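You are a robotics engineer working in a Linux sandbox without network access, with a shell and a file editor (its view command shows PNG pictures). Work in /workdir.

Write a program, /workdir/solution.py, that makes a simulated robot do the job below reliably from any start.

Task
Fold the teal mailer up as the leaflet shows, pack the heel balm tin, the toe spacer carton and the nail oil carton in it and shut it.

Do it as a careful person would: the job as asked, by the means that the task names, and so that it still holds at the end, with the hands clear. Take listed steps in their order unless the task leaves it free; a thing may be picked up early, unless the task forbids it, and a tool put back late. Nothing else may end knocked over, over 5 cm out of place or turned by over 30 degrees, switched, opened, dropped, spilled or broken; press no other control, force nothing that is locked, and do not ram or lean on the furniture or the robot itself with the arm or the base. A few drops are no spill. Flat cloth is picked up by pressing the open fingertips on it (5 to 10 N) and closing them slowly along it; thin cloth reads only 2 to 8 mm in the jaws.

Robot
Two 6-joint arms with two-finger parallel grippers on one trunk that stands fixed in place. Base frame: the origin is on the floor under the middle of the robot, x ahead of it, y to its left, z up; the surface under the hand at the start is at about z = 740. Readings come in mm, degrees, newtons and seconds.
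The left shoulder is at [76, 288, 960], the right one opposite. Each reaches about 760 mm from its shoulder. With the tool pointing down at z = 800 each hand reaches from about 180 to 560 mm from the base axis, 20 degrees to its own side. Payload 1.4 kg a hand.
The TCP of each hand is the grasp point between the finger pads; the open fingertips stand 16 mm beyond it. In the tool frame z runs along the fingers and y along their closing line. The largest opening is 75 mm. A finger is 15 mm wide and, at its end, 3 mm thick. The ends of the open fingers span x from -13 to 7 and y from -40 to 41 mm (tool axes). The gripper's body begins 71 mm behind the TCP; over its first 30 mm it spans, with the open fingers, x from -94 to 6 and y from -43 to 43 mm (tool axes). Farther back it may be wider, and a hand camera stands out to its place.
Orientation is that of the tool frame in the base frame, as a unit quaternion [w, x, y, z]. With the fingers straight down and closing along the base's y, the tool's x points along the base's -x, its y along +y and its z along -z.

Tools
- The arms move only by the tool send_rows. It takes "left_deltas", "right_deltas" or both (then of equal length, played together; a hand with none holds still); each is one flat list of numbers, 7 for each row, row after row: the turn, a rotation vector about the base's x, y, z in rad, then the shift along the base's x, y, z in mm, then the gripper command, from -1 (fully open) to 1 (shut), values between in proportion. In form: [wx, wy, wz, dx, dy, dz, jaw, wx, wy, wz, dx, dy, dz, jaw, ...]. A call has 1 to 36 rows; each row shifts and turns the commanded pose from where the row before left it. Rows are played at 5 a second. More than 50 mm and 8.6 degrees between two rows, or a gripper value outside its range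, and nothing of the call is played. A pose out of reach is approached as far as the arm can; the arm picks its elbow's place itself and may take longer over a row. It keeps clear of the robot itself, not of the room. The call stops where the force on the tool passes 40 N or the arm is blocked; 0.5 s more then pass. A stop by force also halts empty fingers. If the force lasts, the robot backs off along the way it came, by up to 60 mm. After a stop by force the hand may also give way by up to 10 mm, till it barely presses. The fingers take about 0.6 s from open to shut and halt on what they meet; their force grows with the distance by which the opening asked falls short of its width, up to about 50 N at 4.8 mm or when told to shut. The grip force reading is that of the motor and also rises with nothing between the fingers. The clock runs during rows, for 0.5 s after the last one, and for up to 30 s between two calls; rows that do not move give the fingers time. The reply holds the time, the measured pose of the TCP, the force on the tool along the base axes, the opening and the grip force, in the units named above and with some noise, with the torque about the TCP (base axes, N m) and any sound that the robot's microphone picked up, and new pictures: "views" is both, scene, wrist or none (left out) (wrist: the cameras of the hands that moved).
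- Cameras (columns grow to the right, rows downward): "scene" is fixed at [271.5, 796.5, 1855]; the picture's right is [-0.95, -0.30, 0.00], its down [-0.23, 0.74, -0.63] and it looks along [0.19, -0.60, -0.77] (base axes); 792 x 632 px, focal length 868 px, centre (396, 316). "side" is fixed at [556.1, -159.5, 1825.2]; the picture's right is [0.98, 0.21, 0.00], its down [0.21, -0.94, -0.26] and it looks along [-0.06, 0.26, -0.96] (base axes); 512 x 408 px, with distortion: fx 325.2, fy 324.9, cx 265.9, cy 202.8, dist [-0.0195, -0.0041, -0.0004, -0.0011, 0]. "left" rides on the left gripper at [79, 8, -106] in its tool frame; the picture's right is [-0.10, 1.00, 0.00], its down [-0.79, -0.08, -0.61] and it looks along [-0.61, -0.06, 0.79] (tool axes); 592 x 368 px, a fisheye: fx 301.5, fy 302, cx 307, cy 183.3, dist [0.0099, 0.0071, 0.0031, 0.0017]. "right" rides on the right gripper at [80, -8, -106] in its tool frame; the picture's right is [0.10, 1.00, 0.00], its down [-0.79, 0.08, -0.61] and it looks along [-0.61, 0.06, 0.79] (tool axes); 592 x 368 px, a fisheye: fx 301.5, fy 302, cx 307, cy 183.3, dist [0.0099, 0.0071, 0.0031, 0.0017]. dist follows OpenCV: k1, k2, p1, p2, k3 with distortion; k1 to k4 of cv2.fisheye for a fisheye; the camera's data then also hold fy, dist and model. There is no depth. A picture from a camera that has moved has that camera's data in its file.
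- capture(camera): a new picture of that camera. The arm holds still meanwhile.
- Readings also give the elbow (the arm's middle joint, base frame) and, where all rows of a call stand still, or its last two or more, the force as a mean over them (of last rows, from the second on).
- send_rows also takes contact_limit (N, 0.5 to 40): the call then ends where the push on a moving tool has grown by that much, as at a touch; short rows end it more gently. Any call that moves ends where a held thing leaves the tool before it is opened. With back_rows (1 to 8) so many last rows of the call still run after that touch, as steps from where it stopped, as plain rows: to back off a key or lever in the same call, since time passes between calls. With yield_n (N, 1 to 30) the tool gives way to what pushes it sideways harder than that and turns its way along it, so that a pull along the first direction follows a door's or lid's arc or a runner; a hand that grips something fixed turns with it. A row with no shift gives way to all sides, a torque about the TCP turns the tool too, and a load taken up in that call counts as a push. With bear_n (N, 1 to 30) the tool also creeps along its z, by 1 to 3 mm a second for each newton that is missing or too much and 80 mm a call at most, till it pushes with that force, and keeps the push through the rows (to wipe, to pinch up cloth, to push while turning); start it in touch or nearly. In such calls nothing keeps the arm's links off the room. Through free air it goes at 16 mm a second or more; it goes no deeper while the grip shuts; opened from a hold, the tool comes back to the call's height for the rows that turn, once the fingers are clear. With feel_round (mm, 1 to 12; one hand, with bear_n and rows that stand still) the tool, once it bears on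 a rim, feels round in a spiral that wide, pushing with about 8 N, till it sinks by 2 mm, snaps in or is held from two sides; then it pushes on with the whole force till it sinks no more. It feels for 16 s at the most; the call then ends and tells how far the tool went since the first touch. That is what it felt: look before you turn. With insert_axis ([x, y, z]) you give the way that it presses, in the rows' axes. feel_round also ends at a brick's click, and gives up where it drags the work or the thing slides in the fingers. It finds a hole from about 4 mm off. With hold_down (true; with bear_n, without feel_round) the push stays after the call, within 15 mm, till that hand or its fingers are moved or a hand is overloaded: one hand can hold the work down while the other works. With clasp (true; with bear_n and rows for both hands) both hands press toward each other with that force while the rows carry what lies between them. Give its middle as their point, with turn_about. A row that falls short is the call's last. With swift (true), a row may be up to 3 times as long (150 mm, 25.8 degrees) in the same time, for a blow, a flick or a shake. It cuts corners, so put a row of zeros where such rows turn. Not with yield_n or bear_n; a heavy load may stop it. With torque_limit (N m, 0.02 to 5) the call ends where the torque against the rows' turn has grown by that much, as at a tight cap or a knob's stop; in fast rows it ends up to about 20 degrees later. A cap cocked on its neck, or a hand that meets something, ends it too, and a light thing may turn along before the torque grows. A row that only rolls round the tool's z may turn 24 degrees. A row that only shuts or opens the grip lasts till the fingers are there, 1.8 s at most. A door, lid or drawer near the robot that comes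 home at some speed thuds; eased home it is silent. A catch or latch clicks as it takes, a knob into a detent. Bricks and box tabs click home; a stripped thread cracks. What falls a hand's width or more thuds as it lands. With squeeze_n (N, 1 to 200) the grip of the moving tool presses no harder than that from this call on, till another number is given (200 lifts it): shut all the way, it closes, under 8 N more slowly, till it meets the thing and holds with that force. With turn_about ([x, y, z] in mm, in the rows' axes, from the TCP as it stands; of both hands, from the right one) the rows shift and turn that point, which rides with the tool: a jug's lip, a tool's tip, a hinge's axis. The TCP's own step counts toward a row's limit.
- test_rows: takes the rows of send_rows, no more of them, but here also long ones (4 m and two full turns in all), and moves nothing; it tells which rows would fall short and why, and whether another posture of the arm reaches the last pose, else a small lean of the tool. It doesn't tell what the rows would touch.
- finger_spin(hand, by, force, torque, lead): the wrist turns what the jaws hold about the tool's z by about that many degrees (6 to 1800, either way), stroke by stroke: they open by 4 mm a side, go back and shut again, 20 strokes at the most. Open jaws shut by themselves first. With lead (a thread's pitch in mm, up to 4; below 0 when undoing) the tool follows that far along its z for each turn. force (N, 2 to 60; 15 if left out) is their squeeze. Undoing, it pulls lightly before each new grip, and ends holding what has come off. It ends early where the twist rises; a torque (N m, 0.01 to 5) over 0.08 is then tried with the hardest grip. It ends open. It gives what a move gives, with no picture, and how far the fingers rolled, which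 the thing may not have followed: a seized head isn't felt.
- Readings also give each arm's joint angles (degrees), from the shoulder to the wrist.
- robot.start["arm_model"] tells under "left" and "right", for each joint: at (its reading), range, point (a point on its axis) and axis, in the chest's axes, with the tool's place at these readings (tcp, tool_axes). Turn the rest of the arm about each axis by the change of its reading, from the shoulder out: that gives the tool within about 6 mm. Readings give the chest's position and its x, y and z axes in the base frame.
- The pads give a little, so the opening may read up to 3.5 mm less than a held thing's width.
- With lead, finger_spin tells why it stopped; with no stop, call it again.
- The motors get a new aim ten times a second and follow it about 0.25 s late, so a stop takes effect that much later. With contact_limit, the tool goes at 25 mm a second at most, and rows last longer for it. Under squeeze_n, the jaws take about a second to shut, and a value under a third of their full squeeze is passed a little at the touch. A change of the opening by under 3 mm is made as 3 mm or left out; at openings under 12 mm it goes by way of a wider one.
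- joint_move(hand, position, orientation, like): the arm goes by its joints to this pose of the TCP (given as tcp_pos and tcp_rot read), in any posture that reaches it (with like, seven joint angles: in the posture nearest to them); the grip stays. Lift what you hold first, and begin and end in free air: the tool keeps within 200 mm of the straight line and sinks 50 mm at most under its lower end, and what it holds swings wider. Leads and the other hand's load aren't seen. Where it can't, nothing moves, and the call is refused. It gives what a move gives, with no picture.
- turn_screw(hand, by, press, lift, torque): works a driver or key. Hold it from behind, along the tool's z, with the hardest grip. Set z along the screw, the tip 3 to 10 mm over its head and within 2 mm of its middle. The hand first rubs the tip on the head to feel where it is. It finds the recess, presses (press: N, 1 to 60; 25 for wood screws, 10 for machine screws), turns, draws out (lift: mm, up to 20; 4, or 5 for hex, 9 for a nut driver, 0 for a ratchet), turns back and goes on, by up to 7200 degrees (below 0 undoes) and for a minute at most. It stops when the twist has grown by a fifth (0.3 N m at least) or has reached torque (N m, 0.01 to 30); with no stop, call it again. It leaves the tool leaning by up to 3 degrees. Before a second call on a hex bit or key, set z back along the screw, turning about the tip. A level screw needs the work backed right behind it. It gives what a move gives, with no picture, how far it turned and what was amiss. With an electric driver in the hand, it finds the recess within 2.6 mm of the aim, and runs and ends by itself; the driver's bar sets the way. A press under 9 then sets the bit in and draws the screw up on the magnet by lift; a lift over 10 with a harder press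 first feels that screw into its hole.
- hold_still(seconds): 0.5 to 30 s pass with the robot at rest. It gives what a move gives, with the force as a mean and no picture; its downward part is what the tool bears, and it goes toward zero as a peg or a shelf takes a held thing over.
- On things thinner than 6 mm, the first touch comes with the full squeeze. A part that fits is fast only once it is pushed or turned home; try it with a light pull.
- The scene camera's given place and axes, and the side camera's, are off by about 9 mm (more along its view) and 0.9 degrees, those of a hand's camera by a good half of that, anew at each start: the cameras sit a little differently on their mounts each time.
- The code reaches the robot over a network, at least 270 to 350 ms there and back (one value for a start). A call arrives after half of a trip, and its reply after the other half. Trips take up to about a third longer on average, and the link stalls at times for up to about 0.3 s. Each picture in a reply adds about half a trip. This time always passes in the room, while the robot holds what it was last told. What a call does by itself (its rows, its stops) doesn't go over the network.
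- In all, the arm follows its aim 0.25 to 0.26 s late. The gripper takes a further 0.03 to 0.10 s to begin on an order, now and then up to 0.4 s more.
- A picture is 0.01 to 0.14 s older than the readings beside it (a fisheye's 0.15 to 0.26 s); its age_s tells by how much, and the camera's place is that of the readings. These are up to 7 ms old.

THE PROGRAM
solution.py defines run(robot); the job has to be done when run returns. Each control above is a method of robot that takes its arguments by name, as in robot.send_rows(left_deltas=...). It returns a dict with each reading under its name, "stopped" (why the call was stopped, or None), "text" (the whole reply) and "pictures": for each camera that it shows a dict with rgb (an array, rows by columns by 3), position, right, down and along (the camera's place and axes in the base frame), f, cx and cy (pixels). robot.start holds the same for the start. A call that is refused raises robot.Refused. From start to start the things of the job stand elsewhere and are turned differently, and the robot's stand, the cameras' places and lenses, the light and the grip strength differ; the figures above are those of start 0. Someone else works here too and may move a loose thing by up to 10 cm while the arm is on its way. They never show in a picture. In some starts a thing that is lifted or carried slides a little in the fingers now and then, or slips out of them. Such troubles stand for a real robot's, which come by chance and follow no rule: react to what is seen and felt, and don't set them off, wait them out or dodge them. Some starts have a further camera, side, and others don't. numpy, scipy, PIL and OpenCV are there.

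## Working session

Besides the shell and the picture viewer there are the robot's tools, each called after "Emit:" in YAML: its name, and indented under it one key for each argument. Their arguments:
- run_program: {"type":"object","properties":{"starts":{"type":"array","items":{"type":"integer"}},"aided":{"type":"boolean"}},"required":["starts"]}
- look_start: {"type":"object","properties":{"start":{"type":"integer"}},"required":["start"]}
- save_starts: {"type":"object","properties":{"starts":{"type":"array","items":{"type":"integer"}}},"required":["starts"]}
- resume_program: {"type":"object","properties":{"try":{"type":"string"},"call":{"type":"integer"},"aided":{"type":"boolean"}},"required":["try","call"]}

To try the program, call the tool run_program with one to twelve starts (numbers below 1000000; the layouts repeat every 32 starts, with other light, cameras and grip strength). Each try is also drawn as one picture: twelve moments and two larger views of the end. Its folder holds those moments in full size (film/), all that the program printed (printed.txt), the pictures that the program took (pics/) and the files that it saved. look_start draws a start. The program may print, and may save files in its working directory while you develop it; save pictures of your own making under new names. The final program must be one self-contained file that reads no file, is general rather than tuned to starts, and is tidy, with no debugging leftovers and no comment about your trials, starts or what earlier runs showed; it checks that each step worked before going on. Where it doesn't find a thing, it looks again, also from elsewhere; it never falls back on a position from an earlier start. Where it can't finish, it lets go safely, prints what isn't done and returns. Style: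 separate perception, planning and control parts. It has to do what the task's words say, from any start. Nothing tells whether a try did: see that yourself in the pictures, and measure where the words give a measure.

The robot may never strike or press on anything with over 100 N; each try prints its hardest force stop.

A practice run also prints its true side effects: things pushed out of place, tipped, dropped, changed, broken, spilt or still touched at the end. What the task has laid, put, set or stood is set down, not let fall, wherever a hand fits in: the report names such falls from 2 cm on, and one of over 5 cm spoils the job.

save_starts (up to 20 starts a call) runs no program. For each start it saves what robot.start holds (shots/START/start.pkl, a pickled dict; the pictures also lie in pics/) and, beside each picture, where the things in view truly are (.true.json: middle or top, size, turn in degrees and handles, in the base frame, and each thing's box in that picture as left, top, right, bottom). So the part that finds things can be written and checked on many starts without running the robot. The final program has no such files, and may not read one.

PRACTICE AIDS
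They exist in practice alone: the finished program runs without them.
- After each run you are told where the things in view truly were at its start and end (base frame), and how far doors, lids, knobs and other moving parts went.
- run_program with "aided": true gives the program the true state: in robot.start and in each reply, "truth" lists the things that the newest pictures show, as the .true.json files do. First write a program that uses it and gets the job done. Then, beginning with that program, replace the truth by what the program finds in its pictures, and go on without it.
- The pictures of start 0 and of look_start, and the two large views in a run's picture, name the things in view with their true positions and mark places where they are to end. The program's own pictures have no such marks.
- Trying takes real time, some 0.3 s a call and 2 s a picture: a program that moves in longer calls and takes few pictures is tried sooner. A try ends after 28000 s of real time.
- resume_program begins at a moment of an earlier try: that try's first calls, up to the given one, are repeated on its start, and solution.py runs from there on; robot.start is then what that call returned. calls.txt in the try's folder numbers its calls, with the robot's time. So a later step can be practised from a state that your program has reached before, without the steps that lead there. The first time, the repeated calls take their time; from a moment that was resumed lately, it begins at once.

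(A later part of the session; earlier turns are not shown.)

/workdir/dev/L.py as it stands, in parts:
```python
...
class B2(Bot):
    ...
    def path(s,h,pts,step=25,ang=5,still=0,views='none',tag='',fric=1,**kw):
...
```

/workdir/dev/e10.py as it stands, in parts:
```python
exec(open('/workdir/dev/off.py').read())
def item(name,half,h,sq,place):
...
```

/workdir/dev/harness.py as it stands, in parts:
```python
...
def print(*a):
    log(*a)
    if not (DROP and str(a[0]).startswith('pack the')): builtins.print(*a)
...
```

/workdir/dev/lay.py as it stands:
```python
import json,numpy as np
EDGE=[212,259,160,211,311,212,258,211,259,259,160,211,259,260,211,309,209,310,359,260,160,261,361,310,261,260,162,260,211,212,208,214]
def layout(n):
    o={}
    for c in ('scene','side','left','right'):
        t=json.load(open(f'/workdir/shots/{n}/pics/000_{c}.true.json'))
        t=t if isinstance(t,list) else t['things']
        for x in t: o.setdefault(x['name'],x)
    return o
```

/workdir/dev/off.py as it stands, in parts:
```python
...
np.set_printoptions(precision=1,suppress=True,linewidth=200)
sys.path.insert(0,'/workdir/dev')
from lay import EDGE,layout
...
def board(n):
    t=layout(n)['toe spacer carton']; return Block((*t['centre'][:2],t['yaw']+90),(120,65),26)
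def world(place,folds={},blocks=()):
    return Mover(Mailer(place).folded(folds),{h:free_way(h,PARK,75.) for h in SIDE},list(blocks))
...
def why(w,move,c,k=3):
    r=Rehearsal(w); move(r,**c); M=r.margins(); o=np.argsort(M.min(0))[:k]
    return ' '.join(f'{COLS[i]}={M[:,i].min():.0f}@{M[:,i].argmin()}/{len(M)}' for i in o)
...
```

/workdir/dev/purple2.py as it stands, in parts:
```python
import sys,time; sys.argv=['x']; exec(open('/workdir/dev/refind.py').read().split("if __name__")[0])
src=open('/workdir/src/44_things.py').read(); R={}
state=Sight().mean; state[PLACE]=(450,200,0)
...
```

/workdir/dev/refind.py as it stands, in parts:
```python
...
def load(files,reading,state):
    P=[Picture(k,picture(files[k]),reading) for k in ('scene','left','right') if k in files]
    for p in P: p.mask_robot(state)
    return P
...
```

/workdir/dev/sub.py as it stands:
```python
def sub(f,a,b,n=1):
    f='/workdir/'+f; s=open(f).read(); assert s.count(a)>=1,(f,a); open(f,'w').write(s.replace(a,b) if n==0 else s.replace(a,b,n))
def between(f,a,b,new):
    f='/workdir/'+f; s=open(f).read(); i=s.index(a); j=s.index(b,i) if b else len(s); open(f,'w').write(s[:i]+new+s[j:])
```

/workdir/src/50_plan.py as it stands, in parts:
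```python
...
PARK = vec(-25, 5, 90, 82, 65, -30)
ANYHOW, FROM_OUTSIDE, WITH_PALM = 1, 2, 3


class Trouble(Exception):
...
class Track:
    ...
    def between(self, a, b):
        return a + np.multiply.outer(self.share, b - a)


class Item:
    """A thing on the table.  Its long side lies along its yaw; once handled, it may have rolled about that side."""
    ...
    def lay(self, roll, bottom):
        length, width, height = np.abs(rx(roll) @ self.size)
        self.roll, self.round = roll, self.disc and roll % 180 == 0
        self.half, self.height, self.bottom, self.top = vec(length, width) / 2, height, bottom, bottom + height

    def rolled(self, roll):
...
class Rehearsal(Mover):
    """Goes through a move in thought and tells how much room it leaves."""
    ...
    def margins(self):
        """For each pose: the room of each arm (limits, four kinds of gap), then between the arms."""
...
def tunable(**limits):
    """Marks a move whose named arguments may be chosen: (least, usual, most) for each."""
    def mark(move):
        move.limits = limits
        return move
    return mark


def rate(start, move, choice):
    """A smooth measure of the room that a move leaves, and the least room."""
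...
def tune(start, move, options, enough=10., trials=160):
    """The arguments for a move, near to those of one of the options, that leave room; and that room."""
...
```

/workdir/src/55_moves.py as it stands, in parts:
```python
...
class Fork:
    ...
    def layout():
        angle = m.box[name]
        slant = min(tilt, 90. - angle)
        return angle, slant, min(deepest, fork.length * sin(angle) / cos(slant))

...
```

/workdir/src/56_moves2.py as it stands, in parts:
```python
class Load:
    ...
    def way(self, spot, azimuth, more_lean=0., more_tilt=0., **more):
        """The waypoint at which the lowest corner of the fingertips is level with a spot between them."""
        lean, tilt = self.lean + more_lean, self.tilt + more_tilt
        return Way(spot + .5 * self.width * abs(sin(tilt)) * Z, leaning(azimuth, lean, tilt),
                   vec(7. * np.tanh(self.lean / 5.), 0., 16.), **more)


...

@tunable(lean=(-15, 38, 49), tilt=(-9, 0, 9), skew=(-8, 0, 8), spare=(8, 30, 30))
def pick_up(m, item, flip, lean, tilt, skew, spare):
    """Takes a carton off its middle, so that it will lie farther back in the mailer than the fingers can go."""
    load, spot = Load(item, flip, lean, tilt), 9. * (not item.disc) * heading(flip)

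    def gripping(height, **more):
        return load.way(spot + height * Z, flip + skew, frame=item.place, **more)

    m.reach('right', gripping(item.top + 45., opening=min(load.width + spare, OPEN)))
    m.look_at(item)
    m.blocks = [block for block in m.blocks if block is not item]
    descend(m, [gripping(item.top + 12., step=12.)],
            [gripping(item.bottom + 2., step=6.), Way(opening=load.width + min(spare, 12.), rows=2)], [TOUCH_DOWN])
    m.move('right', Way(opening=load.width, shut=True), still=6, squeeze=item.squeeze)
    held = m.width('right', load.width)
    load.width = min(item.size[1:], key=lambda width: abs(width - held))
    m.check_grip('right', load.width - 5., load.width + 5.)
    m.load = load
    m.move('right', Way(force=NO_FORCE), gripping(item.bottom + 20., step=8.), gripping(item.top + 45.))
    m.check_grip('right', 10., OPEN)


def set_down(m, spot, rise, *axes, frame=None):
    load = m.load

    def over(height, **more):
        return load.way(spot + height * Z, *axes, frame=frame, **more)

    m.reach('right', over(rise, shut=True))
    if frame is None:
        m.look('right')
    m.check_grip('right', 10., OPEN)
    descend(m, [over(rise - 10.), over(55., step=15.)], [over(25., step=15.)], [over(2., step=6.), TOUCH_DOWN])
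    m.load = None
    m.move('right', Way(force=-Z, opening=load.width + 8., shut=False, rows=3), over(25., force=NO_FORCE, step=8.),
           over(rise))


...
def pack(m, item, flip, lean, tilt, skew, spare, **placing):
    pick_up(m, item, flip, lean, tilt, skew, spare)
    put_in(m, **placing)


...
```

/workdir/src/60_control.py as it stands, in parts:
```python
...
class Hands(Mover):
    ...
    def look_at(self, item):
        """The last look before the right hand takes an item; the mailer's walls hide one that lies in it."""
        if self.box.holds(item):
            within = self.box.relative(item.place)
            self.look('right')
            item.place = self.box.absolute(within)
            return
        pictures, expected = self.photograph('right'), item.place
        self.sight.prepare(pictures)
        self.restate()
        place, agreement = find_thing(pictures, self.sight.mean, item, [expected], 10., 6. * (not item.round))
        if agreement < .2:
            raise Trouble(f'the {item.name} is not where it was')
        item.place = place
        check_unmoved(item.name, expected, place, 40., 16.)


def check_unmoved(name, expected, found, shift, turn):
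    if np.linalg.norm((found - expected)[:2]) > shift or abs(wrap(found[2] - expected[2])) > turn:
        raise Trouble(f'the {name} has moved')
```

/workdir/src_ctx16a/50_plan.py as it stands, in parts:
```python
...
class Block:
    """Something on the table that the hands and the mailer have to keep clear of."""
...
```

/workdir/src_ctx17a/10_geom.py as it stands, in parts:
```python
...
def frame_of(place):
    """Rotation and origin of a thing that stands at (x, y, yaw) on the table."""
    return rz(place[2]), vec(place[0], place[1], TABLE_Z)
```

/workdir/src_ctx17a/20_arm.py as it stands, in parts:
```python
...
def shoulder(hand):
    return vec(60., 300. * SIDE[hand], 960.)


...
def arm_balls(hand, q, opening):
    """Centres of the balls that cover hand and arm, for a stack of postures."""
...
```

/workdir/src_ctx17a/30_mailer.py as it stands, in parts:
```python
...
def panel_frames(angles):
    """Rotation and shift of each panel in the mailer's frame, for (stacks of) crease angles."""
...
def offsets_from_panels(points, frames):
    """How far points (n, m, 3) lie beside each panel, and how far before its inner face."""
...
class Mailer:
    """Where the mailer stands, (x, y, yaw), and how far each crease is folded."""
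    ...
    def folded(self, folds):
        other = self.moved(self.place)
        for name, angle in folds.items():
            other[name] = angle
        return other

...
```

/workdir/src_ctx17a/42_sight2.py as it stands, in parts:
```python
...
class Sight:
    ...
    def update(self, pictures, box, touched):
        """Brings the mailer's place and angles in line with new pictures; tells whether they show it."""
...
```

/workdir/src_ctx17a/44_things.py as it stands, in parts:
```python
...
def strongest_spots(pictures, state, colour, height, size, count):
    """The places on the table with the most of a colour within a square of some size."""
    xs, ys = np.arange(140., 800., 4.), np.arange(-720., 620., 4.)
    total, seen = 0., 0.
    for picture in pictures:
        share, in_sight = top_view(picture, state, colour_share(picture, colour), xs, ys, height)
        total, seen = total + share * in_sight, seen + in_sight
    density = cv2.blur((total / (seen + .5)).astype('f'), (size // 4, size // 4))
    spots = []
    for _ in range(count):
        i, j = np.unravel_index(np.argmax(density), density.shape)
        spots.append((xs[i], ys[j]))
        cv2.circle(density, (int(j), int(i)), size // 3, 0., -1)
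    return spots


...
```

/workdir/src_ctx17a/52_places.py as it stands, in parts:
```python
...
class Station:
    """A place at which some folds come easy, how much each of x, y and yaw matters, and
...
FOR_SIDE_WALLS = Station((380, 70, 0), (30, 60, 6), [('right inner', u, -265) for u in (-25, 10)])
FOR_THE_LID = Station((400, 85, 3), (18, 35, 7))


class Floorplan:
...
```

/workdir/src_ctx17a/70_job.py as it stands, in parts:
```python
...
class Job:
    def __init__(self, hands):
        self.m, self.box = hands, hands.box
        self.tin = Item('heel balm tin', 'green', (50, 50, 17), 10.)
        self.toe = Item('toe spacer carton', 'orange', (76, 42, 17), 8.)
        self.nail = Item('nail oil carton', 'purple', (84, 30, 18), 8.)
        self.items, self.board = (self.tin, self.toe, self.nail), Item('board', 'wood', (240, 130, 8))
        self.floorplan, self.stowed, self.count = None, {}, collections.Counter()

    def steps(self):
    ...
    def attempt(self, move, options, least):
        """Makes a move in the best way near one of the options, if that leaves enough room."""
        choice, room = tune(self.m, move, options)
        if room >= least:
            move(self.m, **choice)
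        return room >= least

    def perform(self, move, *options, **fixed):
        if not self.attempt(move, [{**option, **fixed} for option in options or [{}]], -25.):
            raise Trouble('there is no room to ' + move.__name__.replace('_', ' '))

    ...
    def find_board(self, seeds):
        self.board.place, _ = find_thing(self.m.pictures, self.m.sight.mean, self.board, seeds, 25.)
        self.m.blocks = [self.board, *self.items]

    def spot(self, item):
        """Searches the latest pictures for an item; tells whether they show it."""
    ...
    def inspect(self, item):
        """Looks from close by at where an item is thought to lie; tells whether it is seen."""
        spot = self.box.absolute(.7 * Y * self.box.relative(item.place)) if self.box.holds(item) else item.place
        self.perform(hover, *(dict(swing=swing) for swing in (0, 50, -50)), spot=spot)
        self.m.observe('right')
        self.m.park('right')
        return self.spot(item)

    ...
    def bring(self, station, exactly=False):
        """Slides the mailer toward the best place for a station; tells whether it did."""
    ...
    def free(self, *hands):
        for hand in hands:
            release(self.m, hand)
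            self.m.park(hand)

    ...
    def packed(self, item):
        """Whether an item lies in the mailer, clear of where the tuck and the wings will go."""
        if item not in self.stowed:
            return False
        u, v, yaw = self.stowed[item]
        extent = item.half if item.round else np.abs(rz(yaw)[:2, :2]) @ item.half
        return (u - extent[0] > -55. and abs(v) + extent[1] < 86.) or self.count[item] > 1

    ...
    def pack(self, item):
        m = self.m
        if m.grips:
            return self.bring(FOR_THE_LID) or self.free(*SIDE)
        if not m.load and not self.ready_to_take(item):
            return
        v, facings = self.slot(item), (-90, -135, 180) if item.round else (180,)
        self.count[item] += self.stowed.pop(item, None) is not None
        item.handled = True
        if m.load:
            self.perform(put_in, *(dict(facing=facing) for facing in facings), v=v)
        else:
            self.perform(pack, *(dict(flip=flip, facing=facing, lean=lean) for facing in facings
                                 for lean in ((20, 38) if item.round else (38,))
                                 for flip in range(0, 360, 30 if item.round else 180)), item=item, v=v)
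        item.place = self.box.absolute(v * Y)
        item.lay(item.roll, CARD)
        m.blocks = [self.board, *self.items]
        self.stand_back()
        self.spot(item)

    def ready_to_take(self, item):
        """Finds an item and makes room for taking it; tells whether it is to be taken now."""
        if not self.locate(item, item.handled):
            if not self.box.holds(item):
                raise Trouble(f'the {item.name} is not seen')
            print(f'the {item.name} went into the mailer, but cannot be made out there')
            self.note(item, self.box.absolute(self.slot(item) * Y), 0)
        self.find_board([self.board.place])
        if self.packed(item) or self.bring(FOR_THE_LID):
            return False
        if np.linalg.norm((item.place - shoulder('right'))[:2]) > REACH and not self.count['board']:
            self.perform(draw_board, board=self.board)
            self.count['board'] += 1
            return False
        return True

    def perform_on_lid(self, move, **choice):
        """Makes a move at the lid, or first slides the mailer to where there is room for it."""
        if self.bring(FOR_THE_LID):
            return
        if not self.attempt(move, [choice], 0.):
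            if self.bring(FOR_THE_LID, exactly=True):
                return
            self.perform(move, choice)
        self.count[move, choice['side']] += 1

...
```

```bash
cd /workdir && head -7 dev/off.py && python3 - <<'E'
import sys; sys.path.insert(0,'/workdir/dev')
from sub import *
sub('dev/off.py',"return Block((*t['centre'][:2],t['yaw']+90),(120,65),26)","b=Item('board','wood',(240,130,8)); b.place=vec(*t['centre'][:2],t['yaw']+90); return b")
E
cat > dev/pickroom.py <<'E'
import os; os.environ['OPENBLAS_NUM_THREADS']='1'
exec(open('/workdir/dev/off.py').read())
G={'front':90,'back':90}; G.update({f+k:90 for f in('left','right') for k in(' front ear',' back ear',' outer',' top',' inner')})
@tunable(lean=(30,38,46),tilt=(-9,0,9),skew=(-8,0,8))
def take(m,**k): pick_up(m,spare=30,**k)
for n in map(int,sys.argv[1:]):
    items=[Item('heel balm tin','green',(50,50,17),10.),Item('toe spacer carton','orange',(76,42,17),8.),Item('nail oil carton','purple',(84,30,18),8.)]
    for i in items: t=layout(n)[i.name]; i.place=vec(*t['centre'][:2],t['yaw']); i.lay(0,8.)
    for k,i in enumerate(items):
        out=[]
        for pl in ((400,85,3),(412,65,6),(400,125,3),(400,165,3),(375,125,3)):
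            w=world(pl,{**G,'lid':-4},[board(n)]+items[k:])
            c,room=tune(w,take,[dict(item=i,flip=f) for f in range(0,360,30 if k==0 else 180)],enough=14,trials=50)
            out.append(why(w,take,c,1))
            if len(out)==2 and all(float(o.split('=')[1].split('@')[0])>=10 for o in out): out=[]; break
        if out: print(n,i.name[:4],np.round(i.place),*out,flush=True)
E
(python3 dev/pickroom.py $(seq 0 15) > v/p0.txt & python3 dev/pickroom.py $(seq 16 31) > v/p1.txt; wait); cat v/p0.txt v/p1.txt
```

```text
"""offline helpers"""
import glob,sys,time,pickle,json
for f in sorted(glob.glob('/workdir/src/[0-8]*.py')): exec(compile(open(f).read(),f,'exec'))
np.set_printoptions(precision=1,suppress=True,linewidth=200)
sys.path.insert(0,'/workdir/dev')
from lay import EDGE,layout
COLS=['Lik','Lbox','Ltab','Lblk','Ltrunk','Rik','Rbox','Rtab','Rblk','Rtrunk','arms']
4 nail [ 564. -125.  -44.] Rbox=-9@1/11 Rbox=-10@3/11 Lik=12@0/11 Lik=12@0/11 Rbox=9@9/11
6 toe  [492. -94. -58.] Lik=12@0/11 Rbox=5@9/11 Lik=12@0/11 Lik=12@0/11 Lik=12@0/11
6 nail [556. -55. -53.] Rik=-5@0/11 Rbox=-13@1/11 Rik=-5@0/11 Rbox=-0@3/11 Rik=-2@0/11
8 nail [492. -73. -65.] Lik=12@0/11 Rbox=-9@3/11 Lik=12@0/11 Lik=12@0/11 Lik=12@0/11
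14 toe  [ 307. -242.   -9.] Rtrunk=-15@2/11 Rtrunk=-15@2/11 Rtrunk=-15@2/11 Rtrunk=-15@2/11 Rtrunk=-15@2/11
14 nail [ 320. -168.   -4.] Rtrunk=-5@1/11 Rtrunk=-5@1/11 Rtrunk=-5@1/11 Rtrunk=-5@1/11 Rtrunk=-5@1/11
17 heel [540. -80. 113.] Lik=12@0/11 Rbox=-4@1/11 Lik=12@0/11 Lik=12@0/11 Lik=12@0/11
17 toe  [ 468. -118.  118.] Lik=12@0/11 Rbox=6@0/11 Lik=12@0/11 Lik=12@0/11 Lik=12@0/11
20 nail [ 231. -328.   93.] Rtrunk=-10@1/11 Rtrunk=-10@1/11 Rtrunk=-10@1/11 Rtrunk=-10@1/11 Rtrunk=-10@1/11
22 heel [ 759. -187.   65.] Rik=-24@0/11 Rik=-24@0/11 Rik=-24@0/11 Rik=-24@0/11 Rik=-24@0/11
22 toe  [ 683. -160.   71.] Rik=-10@0/11 Rik=-10@0/11 Rik=-10@0/11 Rik=-10@0/11 Rik=-10@0/11
26 heel [ 248. -282.  -70.] Rtrunk=1@2/11 Rtrunk=1@2/11 Rtrunk=1@2/11 Rtrunk=1@2/11 Rtrunk=1@2/11
```

```bash
cd /workdir && cat > dev/t.py <<'E'
exec(open('/workdir/dev/off.py').read())
G={'front':90,'back':90}; G.update({f+k:90 for f in('left','right') for k in(' front ear',' back ear',' outer',' top',' inner')})
box=Mailer((398,85,4)).folded({**G,'lid':-4})
for q in ([20.4,76.2,18.9,81.5,57.4,-102.6],[19.8,75.4,23.8,77.3,55.8,-103.2],[19.4,73.7,28.3,73.1,53.6,-102.9],[20,76.3,31.5,69.4,56.2,-103.3],[22.7,74.2,25.4,75.1,66,-107.6]):
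    b=arm_balls('right',vec(*q)[None],vec(60.)); T,o=frame_of(box.place); loc=(b[:,:-5]-o)@T
    fr=panel_frames(box.angles[None]); be,bf=offsets_from_panels(loc,fr); g=(np.hypot(be,bf)-CARD/2-RADII[:-5])[0]
    for k in np.argsort(g.min(0))[:3]: print(k,len(HAND_RADII),HAND_CENTRES[k] if k<len(HAND_RADII) else '',PANELS[g[:,k].argmin()].name,round(g[:,k].min(),1),loc[0,k],end=' | ')
    print()
E
python3 dev/t.py; ls runs/078_start134/pics | tail; python3 - <<'E'
import cv2,glob
f=sorted(glob.glob('/workdir/runs/078_start134/pics/*side.png'))[-1]; im=cv2.imread(f)[120:330,150:380]
cv2.imwrite('/workdir/v/a.png',cv2.resize(im,None,fx=3.5,fy=3.5,interpolation=cv2.INTER_CUBIC))
E
```

```text
27 78 [-82.  12. -52.] right wing -2.9 [  78.  -141.7  163.2] | 22 78 [-72.3  11.  -40. ] right wing 2.4 [  82.2 -141.8  148.3] | 26 78 [-62.8  12.  -52. ] right wing 7.9 [  87.1 -155.5  153.3] | 
27 78 [-82.  12. -52.] right wing -0.2 [  80.8 -144.3  150.8] | 22 78 [-72.3  11.  -40. ] right wing 6.0 [  84.9 -144.   136. ] | 26 78 [-62.8  12.  -52. ] right wing 12.2 [  89.8 -157.8  140.6] | 
27 78 [-82.  12. -52.] right wing 2.8 [  83.6 -143.7  148.7] | 22 78 [-72.3  11.  -40. ] right wing 9.1 [  87.9 -142.8  133.9] | 26 78 [-62.8  12.  -52. ] right wing 14.6 [  92.6 -156.9  138. ] | 
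27 78 [-82.  12. -52.] right wing 1.5 [  79.5 -143.6  108.8] | 22 78 [-72.3  11.  -40. ] right wing 9.6 [  83.5 -143.4   93.9] | 67 78 [-79.  28. -78.] right wing 12.3 [  96.1 -153.6  131.3] | 
27 78 [-82.  12. -52.] right wing -1.8 [  78.3 -139.   137.4] | 22 78 [-72.3  11.  -40. ] right wing 6.2 [  84.2 -140.4  123.2] | 67 78 [-79.  28. -78.] right wing 6.4 [  92.6 -144.   162.9] | 
382_right.json
382_right.png
395_right.json
395_right.png
396_side.json
396_side.png
```

View /workdir/v/a.png

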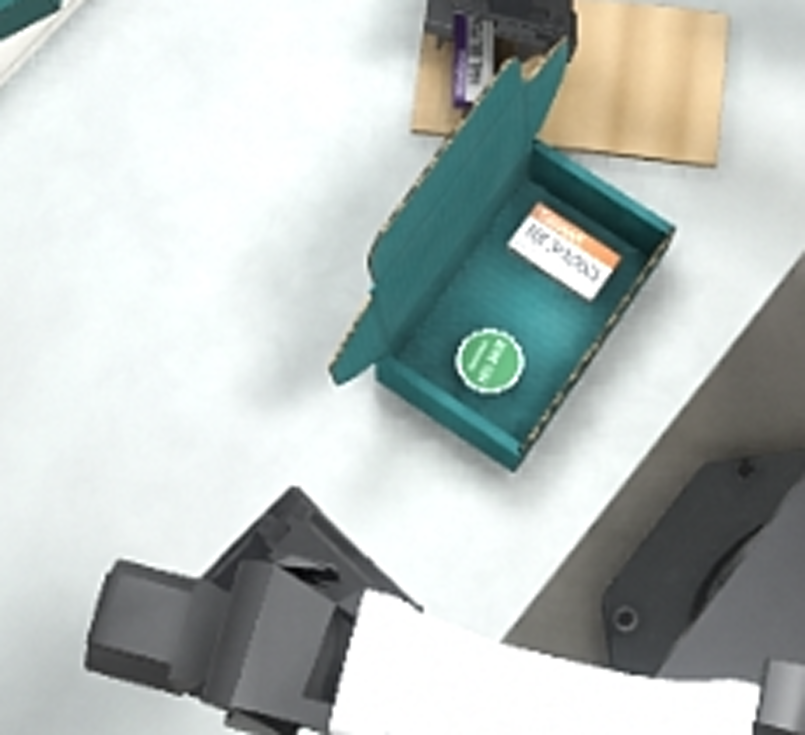

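```bash
cd /workdir && python3 - <<'E'
import sys; sys.path.insert(0,'/workdir/dev')
from sub import *
sub('src/52_places.py','FOR_THE_LID = Station((400, 85, 3), (18, 35, 7))\n','FOR_THE_LID = Station((400, 85, 3), (18, 35, 7))\nFOR_PACKING = FOR_THE_LID, Station((392, 125, 3), (18, 20, 7))\n')
sub('src/50_plan.py','''        self.roll, self.round = roll, self.disc and roll % 180 == 0
''','''        self.roll, self.round = roll, self.disc and roll % 180 == 0
        self.flips = range(0, 360, 30 if self.round else 180)
''')
sub('src/56_moves2.py','''def set_down(m, spot''','''def room_to_take(m, item, place):
    """How much room taking an item in the usual way would leave, with the mailer at a place."""
    trial, usual = Rehearsal(m), {name: limits[1] for name, limits in pick_up.limits.items()}
    trial.box.place = place
    return max(rate(trial, pick_up, dict(usual, item=item, flip=flip))[0] for flip in item.flips)


def set_down(m, spot''')
f='src/70_job.py'
sub(f,'''                                 for lean in ((20, 38) if item.round else (38,))
                                 for flip in range(0, 360, 30 if item.round else 180)), item=item, v=v)
''','''                                 for lean in ((20, 38) if item.round else (38,)) for flip in item.flips),
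                         item=item, v=v)
''')
sub(f,"        self.floorplan, self.stowed, self.count = None, {}, collections.Counter()\n","        self.floorplan, self.packing, self.stowed, self.count = None, FOR_THE_LID, {}, collections.Counter()\n")
sub(f,"            return self.bring(FOR_THE_LID) or self.free(*SIDE)","            return self.bring(self.packing) or self.free(*SIDE)")
sub(f,'''        if self.packed(item) or self.bring(FOR_THE_LID):
            return False
''','''        if self.packed(item) or self.bring(self.packing) or self.make_way(item):
            return False
''')
sub(f,'''    def perform_on_lid(self''','''    def make_way(self, item):
        """Slides the mailer to the other place for packing if it is in the way of taking an item."""
        other, = set(FOR_PACKING) - {self.packing}
        if room_to_take(self.m, item, self.box.place) > min(room_to_take(self.m, item, other.ideal) - 2., 10.):
            return False
        self.packing = other
        return self.bring(other, exactly=True)

    def perform_on_lid(self''')
E
cat > dev/t.py <<'E'
exec(open('/workdir/dev/off.py').read())
G={'front':90,'back':90}; G.update({f+k:90 for f in('left','right') for k in(' front ear',' back ear',' outer',' top',' inner')})
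for n in range(32):
    items=[Item('heel balm tin','green',(50,50,17),10.),Item('toe spacer carton','orange',(76,42,17),8.),Item('nail oil carton','purple',(84,30,18),8.)]
    for i in items: t=layout(n)[i.name]; i.place=vec(*t['centre'][:2],t['yaw']); i.lay(0,8.)
    for k,i in enumerate(items):
        w=world((0,0,0),{**G,'lid':-4},[board(n)]+items[k:])
        r=[room_to_take(w,i,vec(*pl)) for pl in ((400,85,3),(412,65,6),(392,125,3),(402,112,6),(385,150,3))]
        if min(r)<9: print(n,i.name[:4],np.round(i.place),np.round(r))
print(r)
E
python3 dev/t.py
```

```text
3 heel [ 262.  -85. -100.] [5. 5. 5. 5. 5.]
4 toe  [ 507. -174.  -49.] [10.  5. 12. 12. 12.]
4 nail [ 564. -125.  -44.] [-12. -14.  -8.   4.  10.]
6 toe  [492. -94. -58.] [9. 2. 9. 9. 9.]
6 nail [556. -55. -53.] [-19. -24. -15. -19. -12.]
8 toe  [421. -98. -70.] [ 6. 11. 12. 12. 12.]
8 nail [492. -73. -65.] [  4. -14.  12.  11.  12.]
10 heel [511. -99. 154.] [ 4.  3. 12. 12. 12.]
11 toe  [ 342. -327. -168.] [8. 8. 8. 8. 8.]
14 toe  [ 307. -242.   -9.] [-26. -26. -26. -26. -26.]
14 nail [ 320. -168.   -4.] [-15. -15. -15. -15. -15.]
17 heel [540. -80. 113.] [ 8. -8. 12. 11. 12.]
17 toe  [ 468. -118.  118.] [11. -3. 12. 12. 12.]
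17 nail [ 402. -153.  123.] [ 3. 11. 12. 11. 12.]
20 nail [ 231. -328.   93.] [-17. -17. -17. -17. -17.]
21 heel [559. -85.  98.] [12.  7. 12. 12. 12.]
21 toe  [ 480. -104.  104.] [12.  3. 12. 12. 12.]
22 heel [ 759. -187.   65.] [-57. -57. -57. -57. -57.]
22 toe  [ 683. -160.   71.] [-45. -45. -45. -45. -45.]
25 toe  [ 346. -230.    1.] [9. 9. 9. 9. 9.]
25 nail [ 345. -155.    6.] [9. 9. 9. 9. 9.]
26 heel [ 248. -282.  -70.] [-10. -10. -10. -10. -10.]
[np.float64(11.996393623824883), np.float64(11.99639233777409), np.float64(11.99639366674718), np.float64(11.996393666825785), np.float64(11.996393666865803)]
```

```bash
cd /workdir && python3 - <<'E'
import sys; sys.path.insert(0,'/workdir/dev')
from sub import *
between('src/56_moves2.py','def room_to_take','def set_down','''def room_to_take(m, item, place):
    """How far the hand would keep off the mailer, if that stood at a place, in taking an item in the usual way."""
    trial = Rehearsal(m)
    trial.box.place = place
    pick_up(trial, **tune(trial, pick_up, [dict(item=item, flip=flip) for flip in item.flips], trials=0)[0])
    return trial.margins()[:, RIGHT_ARM_TO_MAILER].min()


''')
sub('src/50_plan.py','ANYHOW, FROM_OUTSIDE, WITH_PALM = 1, 2, 3\n','ANYHOW, FROM_OUTSIDE, WITH_PALM = 1, 2, 3\nRIGHT_ARM_TO_MAILER = 6                                  # a column of Rehearsal.margins\n')
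E
sed -i 's/(402,112,6),(385,150,3))/(402,112,6),(385,150,3),(400,150,3),(395,140,-6),(395,140,12))/' dev/t.py; python3 dev/t.py | head -n -1
```

```text
4 toe  [ 507. -174.  -49.] [11.  3. 45. 30. 62. 62. 39. 61.]
4 nail [ 564. -125.  -44.] [-14. -17. -13.   1.   9.  12.  -5.  24.]
6 toe  [492. -94. -58.] [20.  1. 45. 28. 69. 61. 64. 56.]
6 nail [556. -55. -53.] [-21. -26. -15. -20.  -9. -21.  -7. -16.]
8 toe  [421. -98. -70.] [ 1. 15. 32. 30. 57. 58. 38. 66.]
8 nail [492. -73. -65.] [  3. -17.  35.  16.  56.  47.  42.  43.]
10 heel [511. -99. 154.] [ 2.  2. 15. 12. 24. 22. 19. 29.]
17 heel [540. -80. 113.] [  4. -13.  18.  13.  37.  32.  24.  13.]
17 toe  [ 468. -118.  118.] [17. -5. 55. 41. 81. 76. 69. 76.]
17 nail [ 402. -153.  123.] [59. 17. 23. 15. 31. 42.  7. 27.]
21 heel [559. -85.  98.] [17.  2. 11. 26. 27. 26. 52. 27.]
21 toe  [ 480. -104.  104.] [24. -0. 57. 42. 83. 77. 67. 76.]
23 nail [ 593. -218.  -53.] [31.  8. 70. 55. 96. 91. 85. 90.]
```

```bash
cd /workdir && cat > dev/t2.py <<'E'
exec(open('/workdir/dev/off.py').read())
G={'front':90,'back':90}; G.update({f+k:90 for f in('left','right') for k in(' front ear',' back ear',' outer',' top',' inner')})
for n in (6,4):
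    items=[Item('heel balm tin','green',(50,50,17),10.),Item('toe spacer carton','orange',(76,42,17),8.),Item('nail oil carton','purple',(84,30,18),8.)]
    for i in items: t=layout(n)[i.name]; i.place=vec(*t['centre'][:2],t['yaw']); i.lay(0,8.)
    i=items[2]; print(n,EDGE[n])
    for sk in (8,16):
      pack.limits['skew']=(-sk,0,sk)
      for pl in ((400,85,3),(392,125,3),(385,150,3),(400,150,3),(400,140,10)):
        w=world(pl,{**G,'lid':-4},[board(n),i]); print(sk,pl,end=' ')
        for flip in (0,180):
            c,room=tune(w,pack,[dict(item=i,flip=flip,v=-9,facing=180,lean=38)])
            print(why(w,pack,c,2),*[f'{c[k]:.0f}' for k in ('lean','tilt','skew','spare')],end=' | ')
        print()
E
python3 dev/t2.py
```

```text
6 258
8 (400, 85, 3) Rik=0@0/22 Rbox=2@1/22 28 9 -8 27 | Rbox=-8@0/22 Rik=-7@0/22 23 -4 -6 30 | 
8 (392, 125, 3) Rik=-1@0/22 Rbox=8@17/22 29 9 -8 30 | Rbox=-3@0/22 Rik=1@0/22 27 -6 -8 28 | 
8 (385, 150, 3) Rik=-5@0/22 Rbox=10@17/22 34 9 -8 30 | Rbox=2@0/22 Rik=3@0/22 29 -7 -8 30 | 
8 (400, 150, 3) Rik=-5@0/22 Rbox=11@17/22 34 9 -8 30 | Rbox=-15@3/22 Rik=-8@0/22 45 -0 2 30 | 
8 (400, 140, 10) Rik=-1@0/22 Rbox=8@17/22 29 9 -8 30 | Rbox=-13@3/22 Rik=-8@0/22 39 -1 0 30 | 
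16 (400, 85, 3) Rbox=8@1/22 Rik=9@0/22 35 9 -16 28 | Rbox=-11@8/22 Rik=11@0/22 32 -3 9 30 | 
16 (392, 125, 3) Rik=11@0/23 Lik=12@0/23 32 9 -16 27 | Rik=2@0/23 Rbox=3@0/23 30 -9 -12 29 | 
16 (385, 150, 3) Rik=11@0/22 Rbox=11@15/22 32 9 -16 28 | Rik=5@0/22 Rbox=5@0/22 31 -9 -10 30 | 
16 (400, 150, 3) Rik=8@0/22 Lik=12@0/22 38 9 -16 30 | Rbox=-15@3/22 Rik=-8@0/22 45 0 2 30 | 
16 (400, 140, 10) Rik=11@0/23 Lik=12@0/23 32 9 -16 27 | Rbox=-14@3/23 Rik=-6@0/23 39 -2 0 30 | 
4 311
8 (400, 85, 3) Rbox=3@17/22 Rik=3@0/22 23 9 -8 30 | Rbox=6@8/22 Lik=12@0/22 38 -9 8 30 | 
8 (392, 125, 3) Rbox=2@17/22 Rik=3@0/22 23 9 -7 30 | Rbox=12@0/22 Lik=12@0/22 38 -6 8 30 | 
8 (385, 150, 3) Rik=2@11/22 Rbox=2@17/22 23 9 -7 30 | Rbox=12@0/22 Lik=12@0/22 38 0 2 29 | 
8 (400, 150, 3) Rik=-4@0/22 Rbox=3@17/22 24 9 -7 30 | Lik=12@0/22 Rbox=12@0/22 38 0 0 30 | 
8 (400, 140, 10) Rbox=4@17/22 Rik=7@0/22 21 9 -8 30 | Lik=12@0/22 Rbox=14@15/22 38 0 0 30 | 
16 (400, 85, 3) Rik=6@0/22 Rbox=9@17/22 27 9 -16 30 | Rbox=11@3/22 Lik=12@0/22 38 -7 16 30 | 
16 (392, 125, 3) Rik=4@0/22 Rbox=7@17/22 29 9 -16 30 | Lik=12@0/22 Rbox=15@17/22 44 -2 14 29 | 
16 (385, 150, 3) Rik=3@0/22 Rbox=9@17/22 29 9 -16 29 | Lik=12@0/22 Rbox=14@15/22 38 0 3 29 | 
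16 (400, 150, 3) Rik=4@0/22 Rbox=10@17/22 28 9 -16 26 | Lik=12@0/22 Rbox=12@0/22 38 0 0 30 | 
16 (400, 140, 10) Rik=3@0/22 Rbox=9@17/22 29 9 -16 30 | Lik=12@0/22 Rbox=14@15/22 38 0 0 30 | 
```

```bash
cd /workdir && python3 - <<'E'
import sys; sys.path.insert(0,'/workdir/dev')
from sub import *
f='src/56_moves2.py'
sub(f,"skew=(-8, 0, 8), spare=(8, 30, 30))","skew=(-16, 0, 16), spare=(8, 30, 30))")
sub(f,"opening=min(load.width + spare, OPEN)","opening=min(load.width + spare + .5 * abs(skew), OPEN)")
sub('src/60_control.py',"check_unmoved(item.name, expected, place, 40., 16.)","check_unmoved(item.name, expected, place, 18., 16.)")
sub('src/44_things.py','''    """The places on the table with the most of a colour within a square of some size."""
    xs, ys = np.arange(140., 800., 4.), np.arange(-720., 620., 4.)
''','''    """The places on the right arm's side of the table with the most of a colour within a square of some size."""
    xs, ys = np.arange(140., 880., 4.), np.arange(-720., 520., 4.)
''')
sub('src/44_things.py','''    spots = []
''','''    density *= np.hypot(xs[:, None] - shoulder('right')[0], ys - shoulder('right')[1]) < 820.
    spots = []
''')
f='src/70_job.py'
sub(f,'''        self.perform(hover, *(dict(swing=swing) for swing in (0, 50, -50)), spot=spot)
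''','''        if not self.attempt(hover, [dict(spot=spot, swing=swing) for swing in (0, 50, -50)], -10.):
            return False
''')
sub(f,'''        self.find_board([self.board.place])
''','''        for other in self.items[self.items.index(item) + 1:]:
            self.spot(other)
        self.find_board([self.board.place])
''')
E
cat dev/refind.py; cat dev/harness.py
```

```text
# refind.py RUNGLOB [tilted]: refit saved finds with the current code
import sys,glob,os; os.environ['OPENBLAS_NUM_THREADS']='1'; sys.path.insert(0,'/workdir/dev')
exec(''.join(open(f).read() for f in sorted(glob.glob('/workdir/src/[0-8]*.py'))))
from runlib import *
class H: box=None
ITEMS={i.name:i for i in Job(H).items}
def cases(pattern):
    for d in sorted(glob.glob('/workdir/runs/'+pattern)):
        if not os.path.exists(d+'/finds.pkl'): continue
        r=os.path.basename(d).replace('_start',':'); log=load_log(r); by={e[0]:e for e in log}; last={}
        for call,tag,name,place,top,state,reading,T in pickle.load(open(d+'/finds.pkl','rb')):
            if not T: continue
            c=call
            while c in by and not by[c][4]: c-=1
            if c not in by: continue
            files={}; cc=c
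            while cc in by and by[cc][4] and not set(by[cc][4])&set(files): files.update(by[cc][4]); cc-=1
            while cc in by and by[cc][4]: cc-=1
            if cc in by: reading=by[cc][3]
            yield r,c,tag,name,place,state,reading,T,files
def load(files,reading,state):
    P=[Picture(k,picture(files[k]),reading) for k in ('scene','left','right') if k in files]
    for p in P: p.mask_robot(state)
    return P
if __name__=='__main__':
    seen=set(); off={}
    for r,c,tag,name,place,state,reading,T,files in cases(sys.argv[1]):
        if not T.get('tilt') and tag=='look_at': off[r]=place[:2]-T['centre'][:2]
        if bool(T.get('tilt'))!=(len(sys.argv)>2): continue
        key=(r,name,tag=='look_at',tuple(np.round(np.array(T['centre'])/12)),len(files))
        if key in seen: continue
        seen.add(key); P=load(files,reading,state); item=ITEMS[name]; t=T.get('tilt') or 0
        h=abs(sin(t))*item.size[1]+abs(cos(t))*item.size[2]; item.lay(0,float(np.clip(T['centre'][2]-740-h/2,0,8)))
        seeds=[(*s,0.) for s in strongest_spots(P,state,item.colour,item.top,32,3)]
        F=[find_thing(P,state,item.rolled(k),seeds,12.) for k in (0,90,180,270)]; i=int(np.argmax([f[1] for f in F])); p=F[i][0]
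        e=p[:2]-T['centre'][:2]-off.get(r,0)
        print(r,c,tag[:4],len(files),name[:4],'tilt',t,'->',90*i,' '.join(f'{f[1]:.2f}' for f in F),f'err {e[0]:.0f} {e[1]:.0f} {(p[2]-T["yaw"]+90)%180-90:.0f}')
# ---- dev harness (appended to src) ----
import pickle, os, time, traceback, copy
np.set_printoptions(precision=1,suppress=True,linewidth=200)
TRUTH_NAME={'front':'front wall','back':'back wall','lid':'lid','tuck':'tuck'}
for _f in ('left','right'):
    TRUTH_NAME.update({f'{_f} front ear':f'{_f} front ear',f'{_f} back ear':f'{_f} back ear',f'{_f} outer':f'{_f} outer wall',f'{_f} top':f'{_f} wall top',f'{_f} inner':f'{_f} inner wall',f'{_f} wing':f'{_f} lid wing'})
SHORT={n:''.join(w[0] for w in n.split()).upper() if ' ' in n else n[:2] for n in INDEX}
def truth_of(things):
    T={}
    for t in things: T.setdefault(t['name'],t)
    ang={n:T['teal mailer '+k]['now'] for n,k in TRUTH_NAME.items() if 'teal mailer '+k in T and 'now' in T['teal mailer '+k]}
    for k in T:
        if k.startswith('teal mailer tuck'): ang['tuck']=T[k]['now']
    place=None
    if 'teal mailer' in T:
        m=T['teal mailer']; A=[(0,0)];B=[m['centre'][:2]]
        for k,uv in (('front wall',(-61.5,0)),('back wall',(61.5,0)),('left outer wall',(0,103)),('right outer wall',(0,-103))):
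            if 'teal mailer '+k in T: A.append(uv);B.append(T['teal mailer '+k]['pivot'][:2])
        A=np.array(A,float);B=np.array(B,float); yaw=m['yaw']+90.
        if len(A)>=4:
            a=A-A.mean(0);b=B-B.mean(0); y2=np.degrees(np.arctan2((a[:,0]*b[:,1]-a[:,1]*b[:,0]).sum(),(a*b).sum()))
            yaw=yaw+np.clip(wrap(y2-yaw),-.5,.5)
        c=B.mean(0)-rz(yaw)[:2,:2]@A.mean(0); place=vec(*c,wrap(yaw))
    return place,ang,T
DIG=0; THR=3
def fmt(ang,all=False): return ' '.join(f'{SHORT[n]}={a:.{DIG}f}' for n,a in ang.items() if all or abs(a)>1.5)

import io, builtins
LOG=[]
def log(*a): LOG.append(' '.join(map(str,a)))
def print(*a):
    log(*a)
    if not (DROP and str(a[0]).startswith('pack the')): builtins.print(*a)
def ints(v): return '['+' '.join(f'{x:.0f}' for x in v)+']'
class Recorder:
    def __init__(s,robot,first): s.robot=robot; s.start=robot.start; s.calls=first; s.log=[]; s.Refused=robot.Refused; s.truth=[]
    def __getattr__(s,name):
        f=getattr(s.robot,name)
        def g(*a,**k):
            r=f(*a,**k); s.calls+=1
            s.log.append((s.calls,name,k,{x:y for x,y in r.items() if x!='pictures'},list(r.get('pictures',{}))))
            extra=[l for l in r.get('text','').split('\n') if not re.match(r'(time_s|left_|right_|chest|right joints|left joints|stops so far)',l)]
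            if any(extra) and name in('send_rows','hold_still'): log('   TEXT',s.calls,str(extra)[:230])
            if r.get('pictures'): s.truth=list(r.get('truth',[]))+s.truth
            return r
        return g
class DevHands(Hands):
    def note(s,hand,tag):
        T,o=frame_of(s.box.place)
        log(f'      ~{s.robot.calls} {tag} {hand[0]} at',ints(s.here(hand)[0]),'short',ints(s.shortfall(hand)@T),'w',s.reading[hand+'_width'])
    def move(s,hand,*ways,**k):
        snap=SNAP.get(CUR[0])
        if snap and SPLIT and len(ways)>1:
            for w in ways: s.move(hand,w,**k)
            return
        try: super().move(hand,*ways,**k)
        finally: s.note(hand,'move')
        if snap: s.photograph(*snap); s.compare('peek')
    def travel(s,hand,goal):
        s.travelling=True
        try: super().travel(hand,goal)
        finally: s.travelling=False; s.note(hand,'travel')
    def send(s,commands,**o):
        if DROP and s.load and 'right' in commands and DROPS[s.load.item.name]<DROP:
            c=commands['right']; L=s.load
            if not hasattr(L,'left'): L.left=int(np.random.default_rng(int(1000*s.reading['time_s'])).uniform(*DROPAT))
            k=L.left; L.left-=len(c)
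            if k<len(c):
                DROPS[L.item.name]+=1; log(f'   DROP {L.item.name} row {k}/{len(c)}'); c=c+c[-1:]*3
                try: super().send({'right':c[:k]+[(p,R,1-2*min(L.width+10,75)/75) for p,R,_ in c[k:k+3]]})
                except Trouble: pass
                s.lose_load(); s.start_afresh('right'); raise Trouble('test drop')
        super().send(commands,**o)
    def photograph(s,*c): s.robot.truth=[]; return super().photograph(*c)
    def compare(s,tag,before=None):
        place,ang,T=truth_of(s.robot.truth); b=s.box
        if place is None: return log(f'   [{s.robot.calls}] {tag}',ints(b.place),' '.join(f'{SHORT[n]}={b[n]:.0f}' for n in INDEX if before is None or abs(b[n]-before[INDEX[n]])>4))
        e=b.place-place; e[2]=wrap(e[2]); tilt=T['teal mailer'].get('tilt'); last=s.__dict__.setdefault('lastT',{})
        log(f'   [{s.robot.calls}] {tag}',ints(place),'err',ints(e),' '.join(f'{SHORT[n]}={a:.0f}({b[n]-a:+.0f})' for n,a in ang.items() if abs(a-last.get(n,0))>THR or (abs(b[n]-a)>6 and tag!='peek')),f'TILT {tilt}' if tilt else '')
        last.update({n:a for n,a in ang.items() if abs(a-last.get(n,0))>THR})
    def observe(s,*hands):
        before=s.sight.mean[ANGLES].copy(); exp=s.box.place.copy(); pre=_dumps(({k:v for k,v in s.sight.__dict__.items() if k!='fit'},s.box,s.touched,{k:v for k,v in s.reading.items() if k not in('pictures','truth')}))
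        seen=s.seen=super().observe(*hands); LOOKS[s.robot.calls]=pre; d=s.box.place-exp
        s.compare('look '+''.join(h[0] for h in hands)+f' {s.sight.fit.agreement:.2f}'+('' if seen else ' UNSEEN')+(' moved'+ints(d) if np.abs(d).max()>6 else ''),before); return seen
    def item_err(s,item,tag):
        T=truth_of(s.robot.truth)[2].get(item.name)
        FINDS.append((s.robot.calls,tag,item.name,item.place.copy(),(item.roll,item.bottom,item.handled),s.sight.mean.copy(),{k:v for k,v in s.reading.items() if k not in('pictures','truth')},T))
        log(f'   [{s.robot.calls}] {tag} {item.name[:4]}',ints(item.place),f'roll {item.roll} bot {item.bottom:.0f} q '+' '.join(f'{q:.2f}' for q in LASTQ[-4 if item.handled and tag!='look_at' else -1:]),*(['true',ints(T['centre']),T['yaw'],'tilt',T.get('tilt')] if T else []))
    def look_at(s,item):
        try: super().look_at(item)
        finally: s.item_err(item,'look_at')
LASTQ=[0]; _find_thing=find_thing
def find_thing(*a,**k):
    r=_find_thing(*a,**k); LASTQ.append(r[1]); return r
class Enough(Exception): pass
class DevJob(Job):
    def mark(s):
        m=s.m; MARKS[m.robot.calls]=_dumps(s)
    def steps(s):
        skip=bool(FROM)
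        for name,done,advance in super().steps():
            skip=skip and not name.startswith(FROM)
            if skip: continue
            def go(name=name,advance=advance):
                s.mark()
                if STOP and name.startswith(STOP): raise Enough()
                s.count[name]+=1
                if s.count[name]>MAXTRY: raise Enough()
                if not s.m.__dict__.get('seen',True): raise Enough()
                log(f'# {name} @{s.m.robot.calls} t={s.m.reading["time_s"]:.0f} real={time.time()-T0:.0f}'); advance()
            yield name,done,go
    def spot(s,item,*a,**k):
        r=super().spot(item,*a,**k); s.m.item_err(item,f'spot {r}'); return r
    def find_board(s,*a):
        super().find_board(*a); T=truth_of(s.m.robot.truth)[2].get('order board'); log(f'   board',ints(s.board.place),f'q {LASTQ[-1]:.2f}',*([ints(T['centre']),T['yaw']] if T else []))
    def attempt(s,move,options,least):
        c,room=tune(s.m,move,options); r=Rehearsal(s.m); move(r,**c); M=r.margins(); i=M.min(0).argmin()
        log(f' = {move.__name__} {COLS[i]}={room:.0f}@{M[:,i].argmin()}/{len(M)}{"" if room>=least else " REFUSED"}',' '.join(f'{k}={v:.0f}' if not isinstance(v,str) else v for k,v in c.items() if isinstance(v,(float,int,str,np.floating)))[:110],ints(c['route'][-1]) if len(c.get('route',())) else '')
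        CUR[0]=move.__name__
        try:
            if room>=least: move(s.m,**c)
        finally: CUR[0]=None
        return room>=least
COLS=['Lik','Lbox','Ltab','Lblk','Ltrunk','Rik','Rbox','Rtab','Rblk','Rtrunk','arms']
DROP=0; DROPAT=(5,26); DROPS=collections.Counter(); FINDS=[]; MARKS={}; LOOKS={}; CUR=[None]; SNAP={}; SPLIT=False; STOP=None; FROM=None; MAXTRY=7; T0=time.time(); RESUME=None
def _dumps(o):
    import sys,types
    mod=sys.modules.setdefault('solmod',types.ModuleType('solmod'))
    for k,v in list(globals().items()):
        if isinstance(v,(type,types.FunctionType)) and getattr(v,'__module__',None) in (globals().get('__name__'),'solmod','builtins',None) and getattr(v,'__qualname__','')==k:
            v.__module__='solmod'; setattr(mod,k,v)
    return pickle.dumps(o)
DevHands.__getstate__=lambda s:{**{k:v for k,v in s.__dict__.items() if k not in('robot','pictures')},'reading':{k:v for k,v in s.reading.items() if k not in('pictures','truth')}}
Sight.__getstate__=lambda s:{k:v for k,v in s.__dict__.items() if k!='fit'}
def run(robot):
    global T0; T0=time.time(); LOG.clear(); MARKS.clear(); LOOKS.clear()
    rec=Recorder(robot,RESUME[1] if RESUME else 0); job=None
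    try:
        if RESUME:
            d=[x for x in os.listdir('/workdir/runs') if x.startswith(RESUME[0])][0]; _dumps(0)
            MARKS.update({k:v for k,v in pickle.load(open(f'/workdir/runs/{d}/marks.pkl','rb')).items() if k<=RESUME[1]})
            job=pickle.loads(MARKS[RESUME[1]]); job.m.robot=rec; job.count.clear(); job.m.observe(*SIDE)
            if 'prepare' in globals(): prepare(job)
        else:
            m=DevHands(rec,Sight()); m.first_look(); job=DevJob(m)
        print('UNDONE',job.work()[:1])
    except Enough: print('stopped')
    except Exception: print(traceback.format_exc()[-900:])
    finally:
        print('wall',time.strftime('%H:%M:%S',time.gmtime(T0)),time.strftime('%H:%M:%S',time.gmtime()),'calls',rec.calls,'time',job and job.m.reading['time_s'],'real',round(time.time()-T0))
        for n,o in (('finds',FINDS),('marks',MARKS),('looks',LOOKS),('log',rec.log)): pickle.dump(o,open(n+'.pkl','wb'))
        open('trace.txt','w').write('\n'.join(LOG)+'\n')
```

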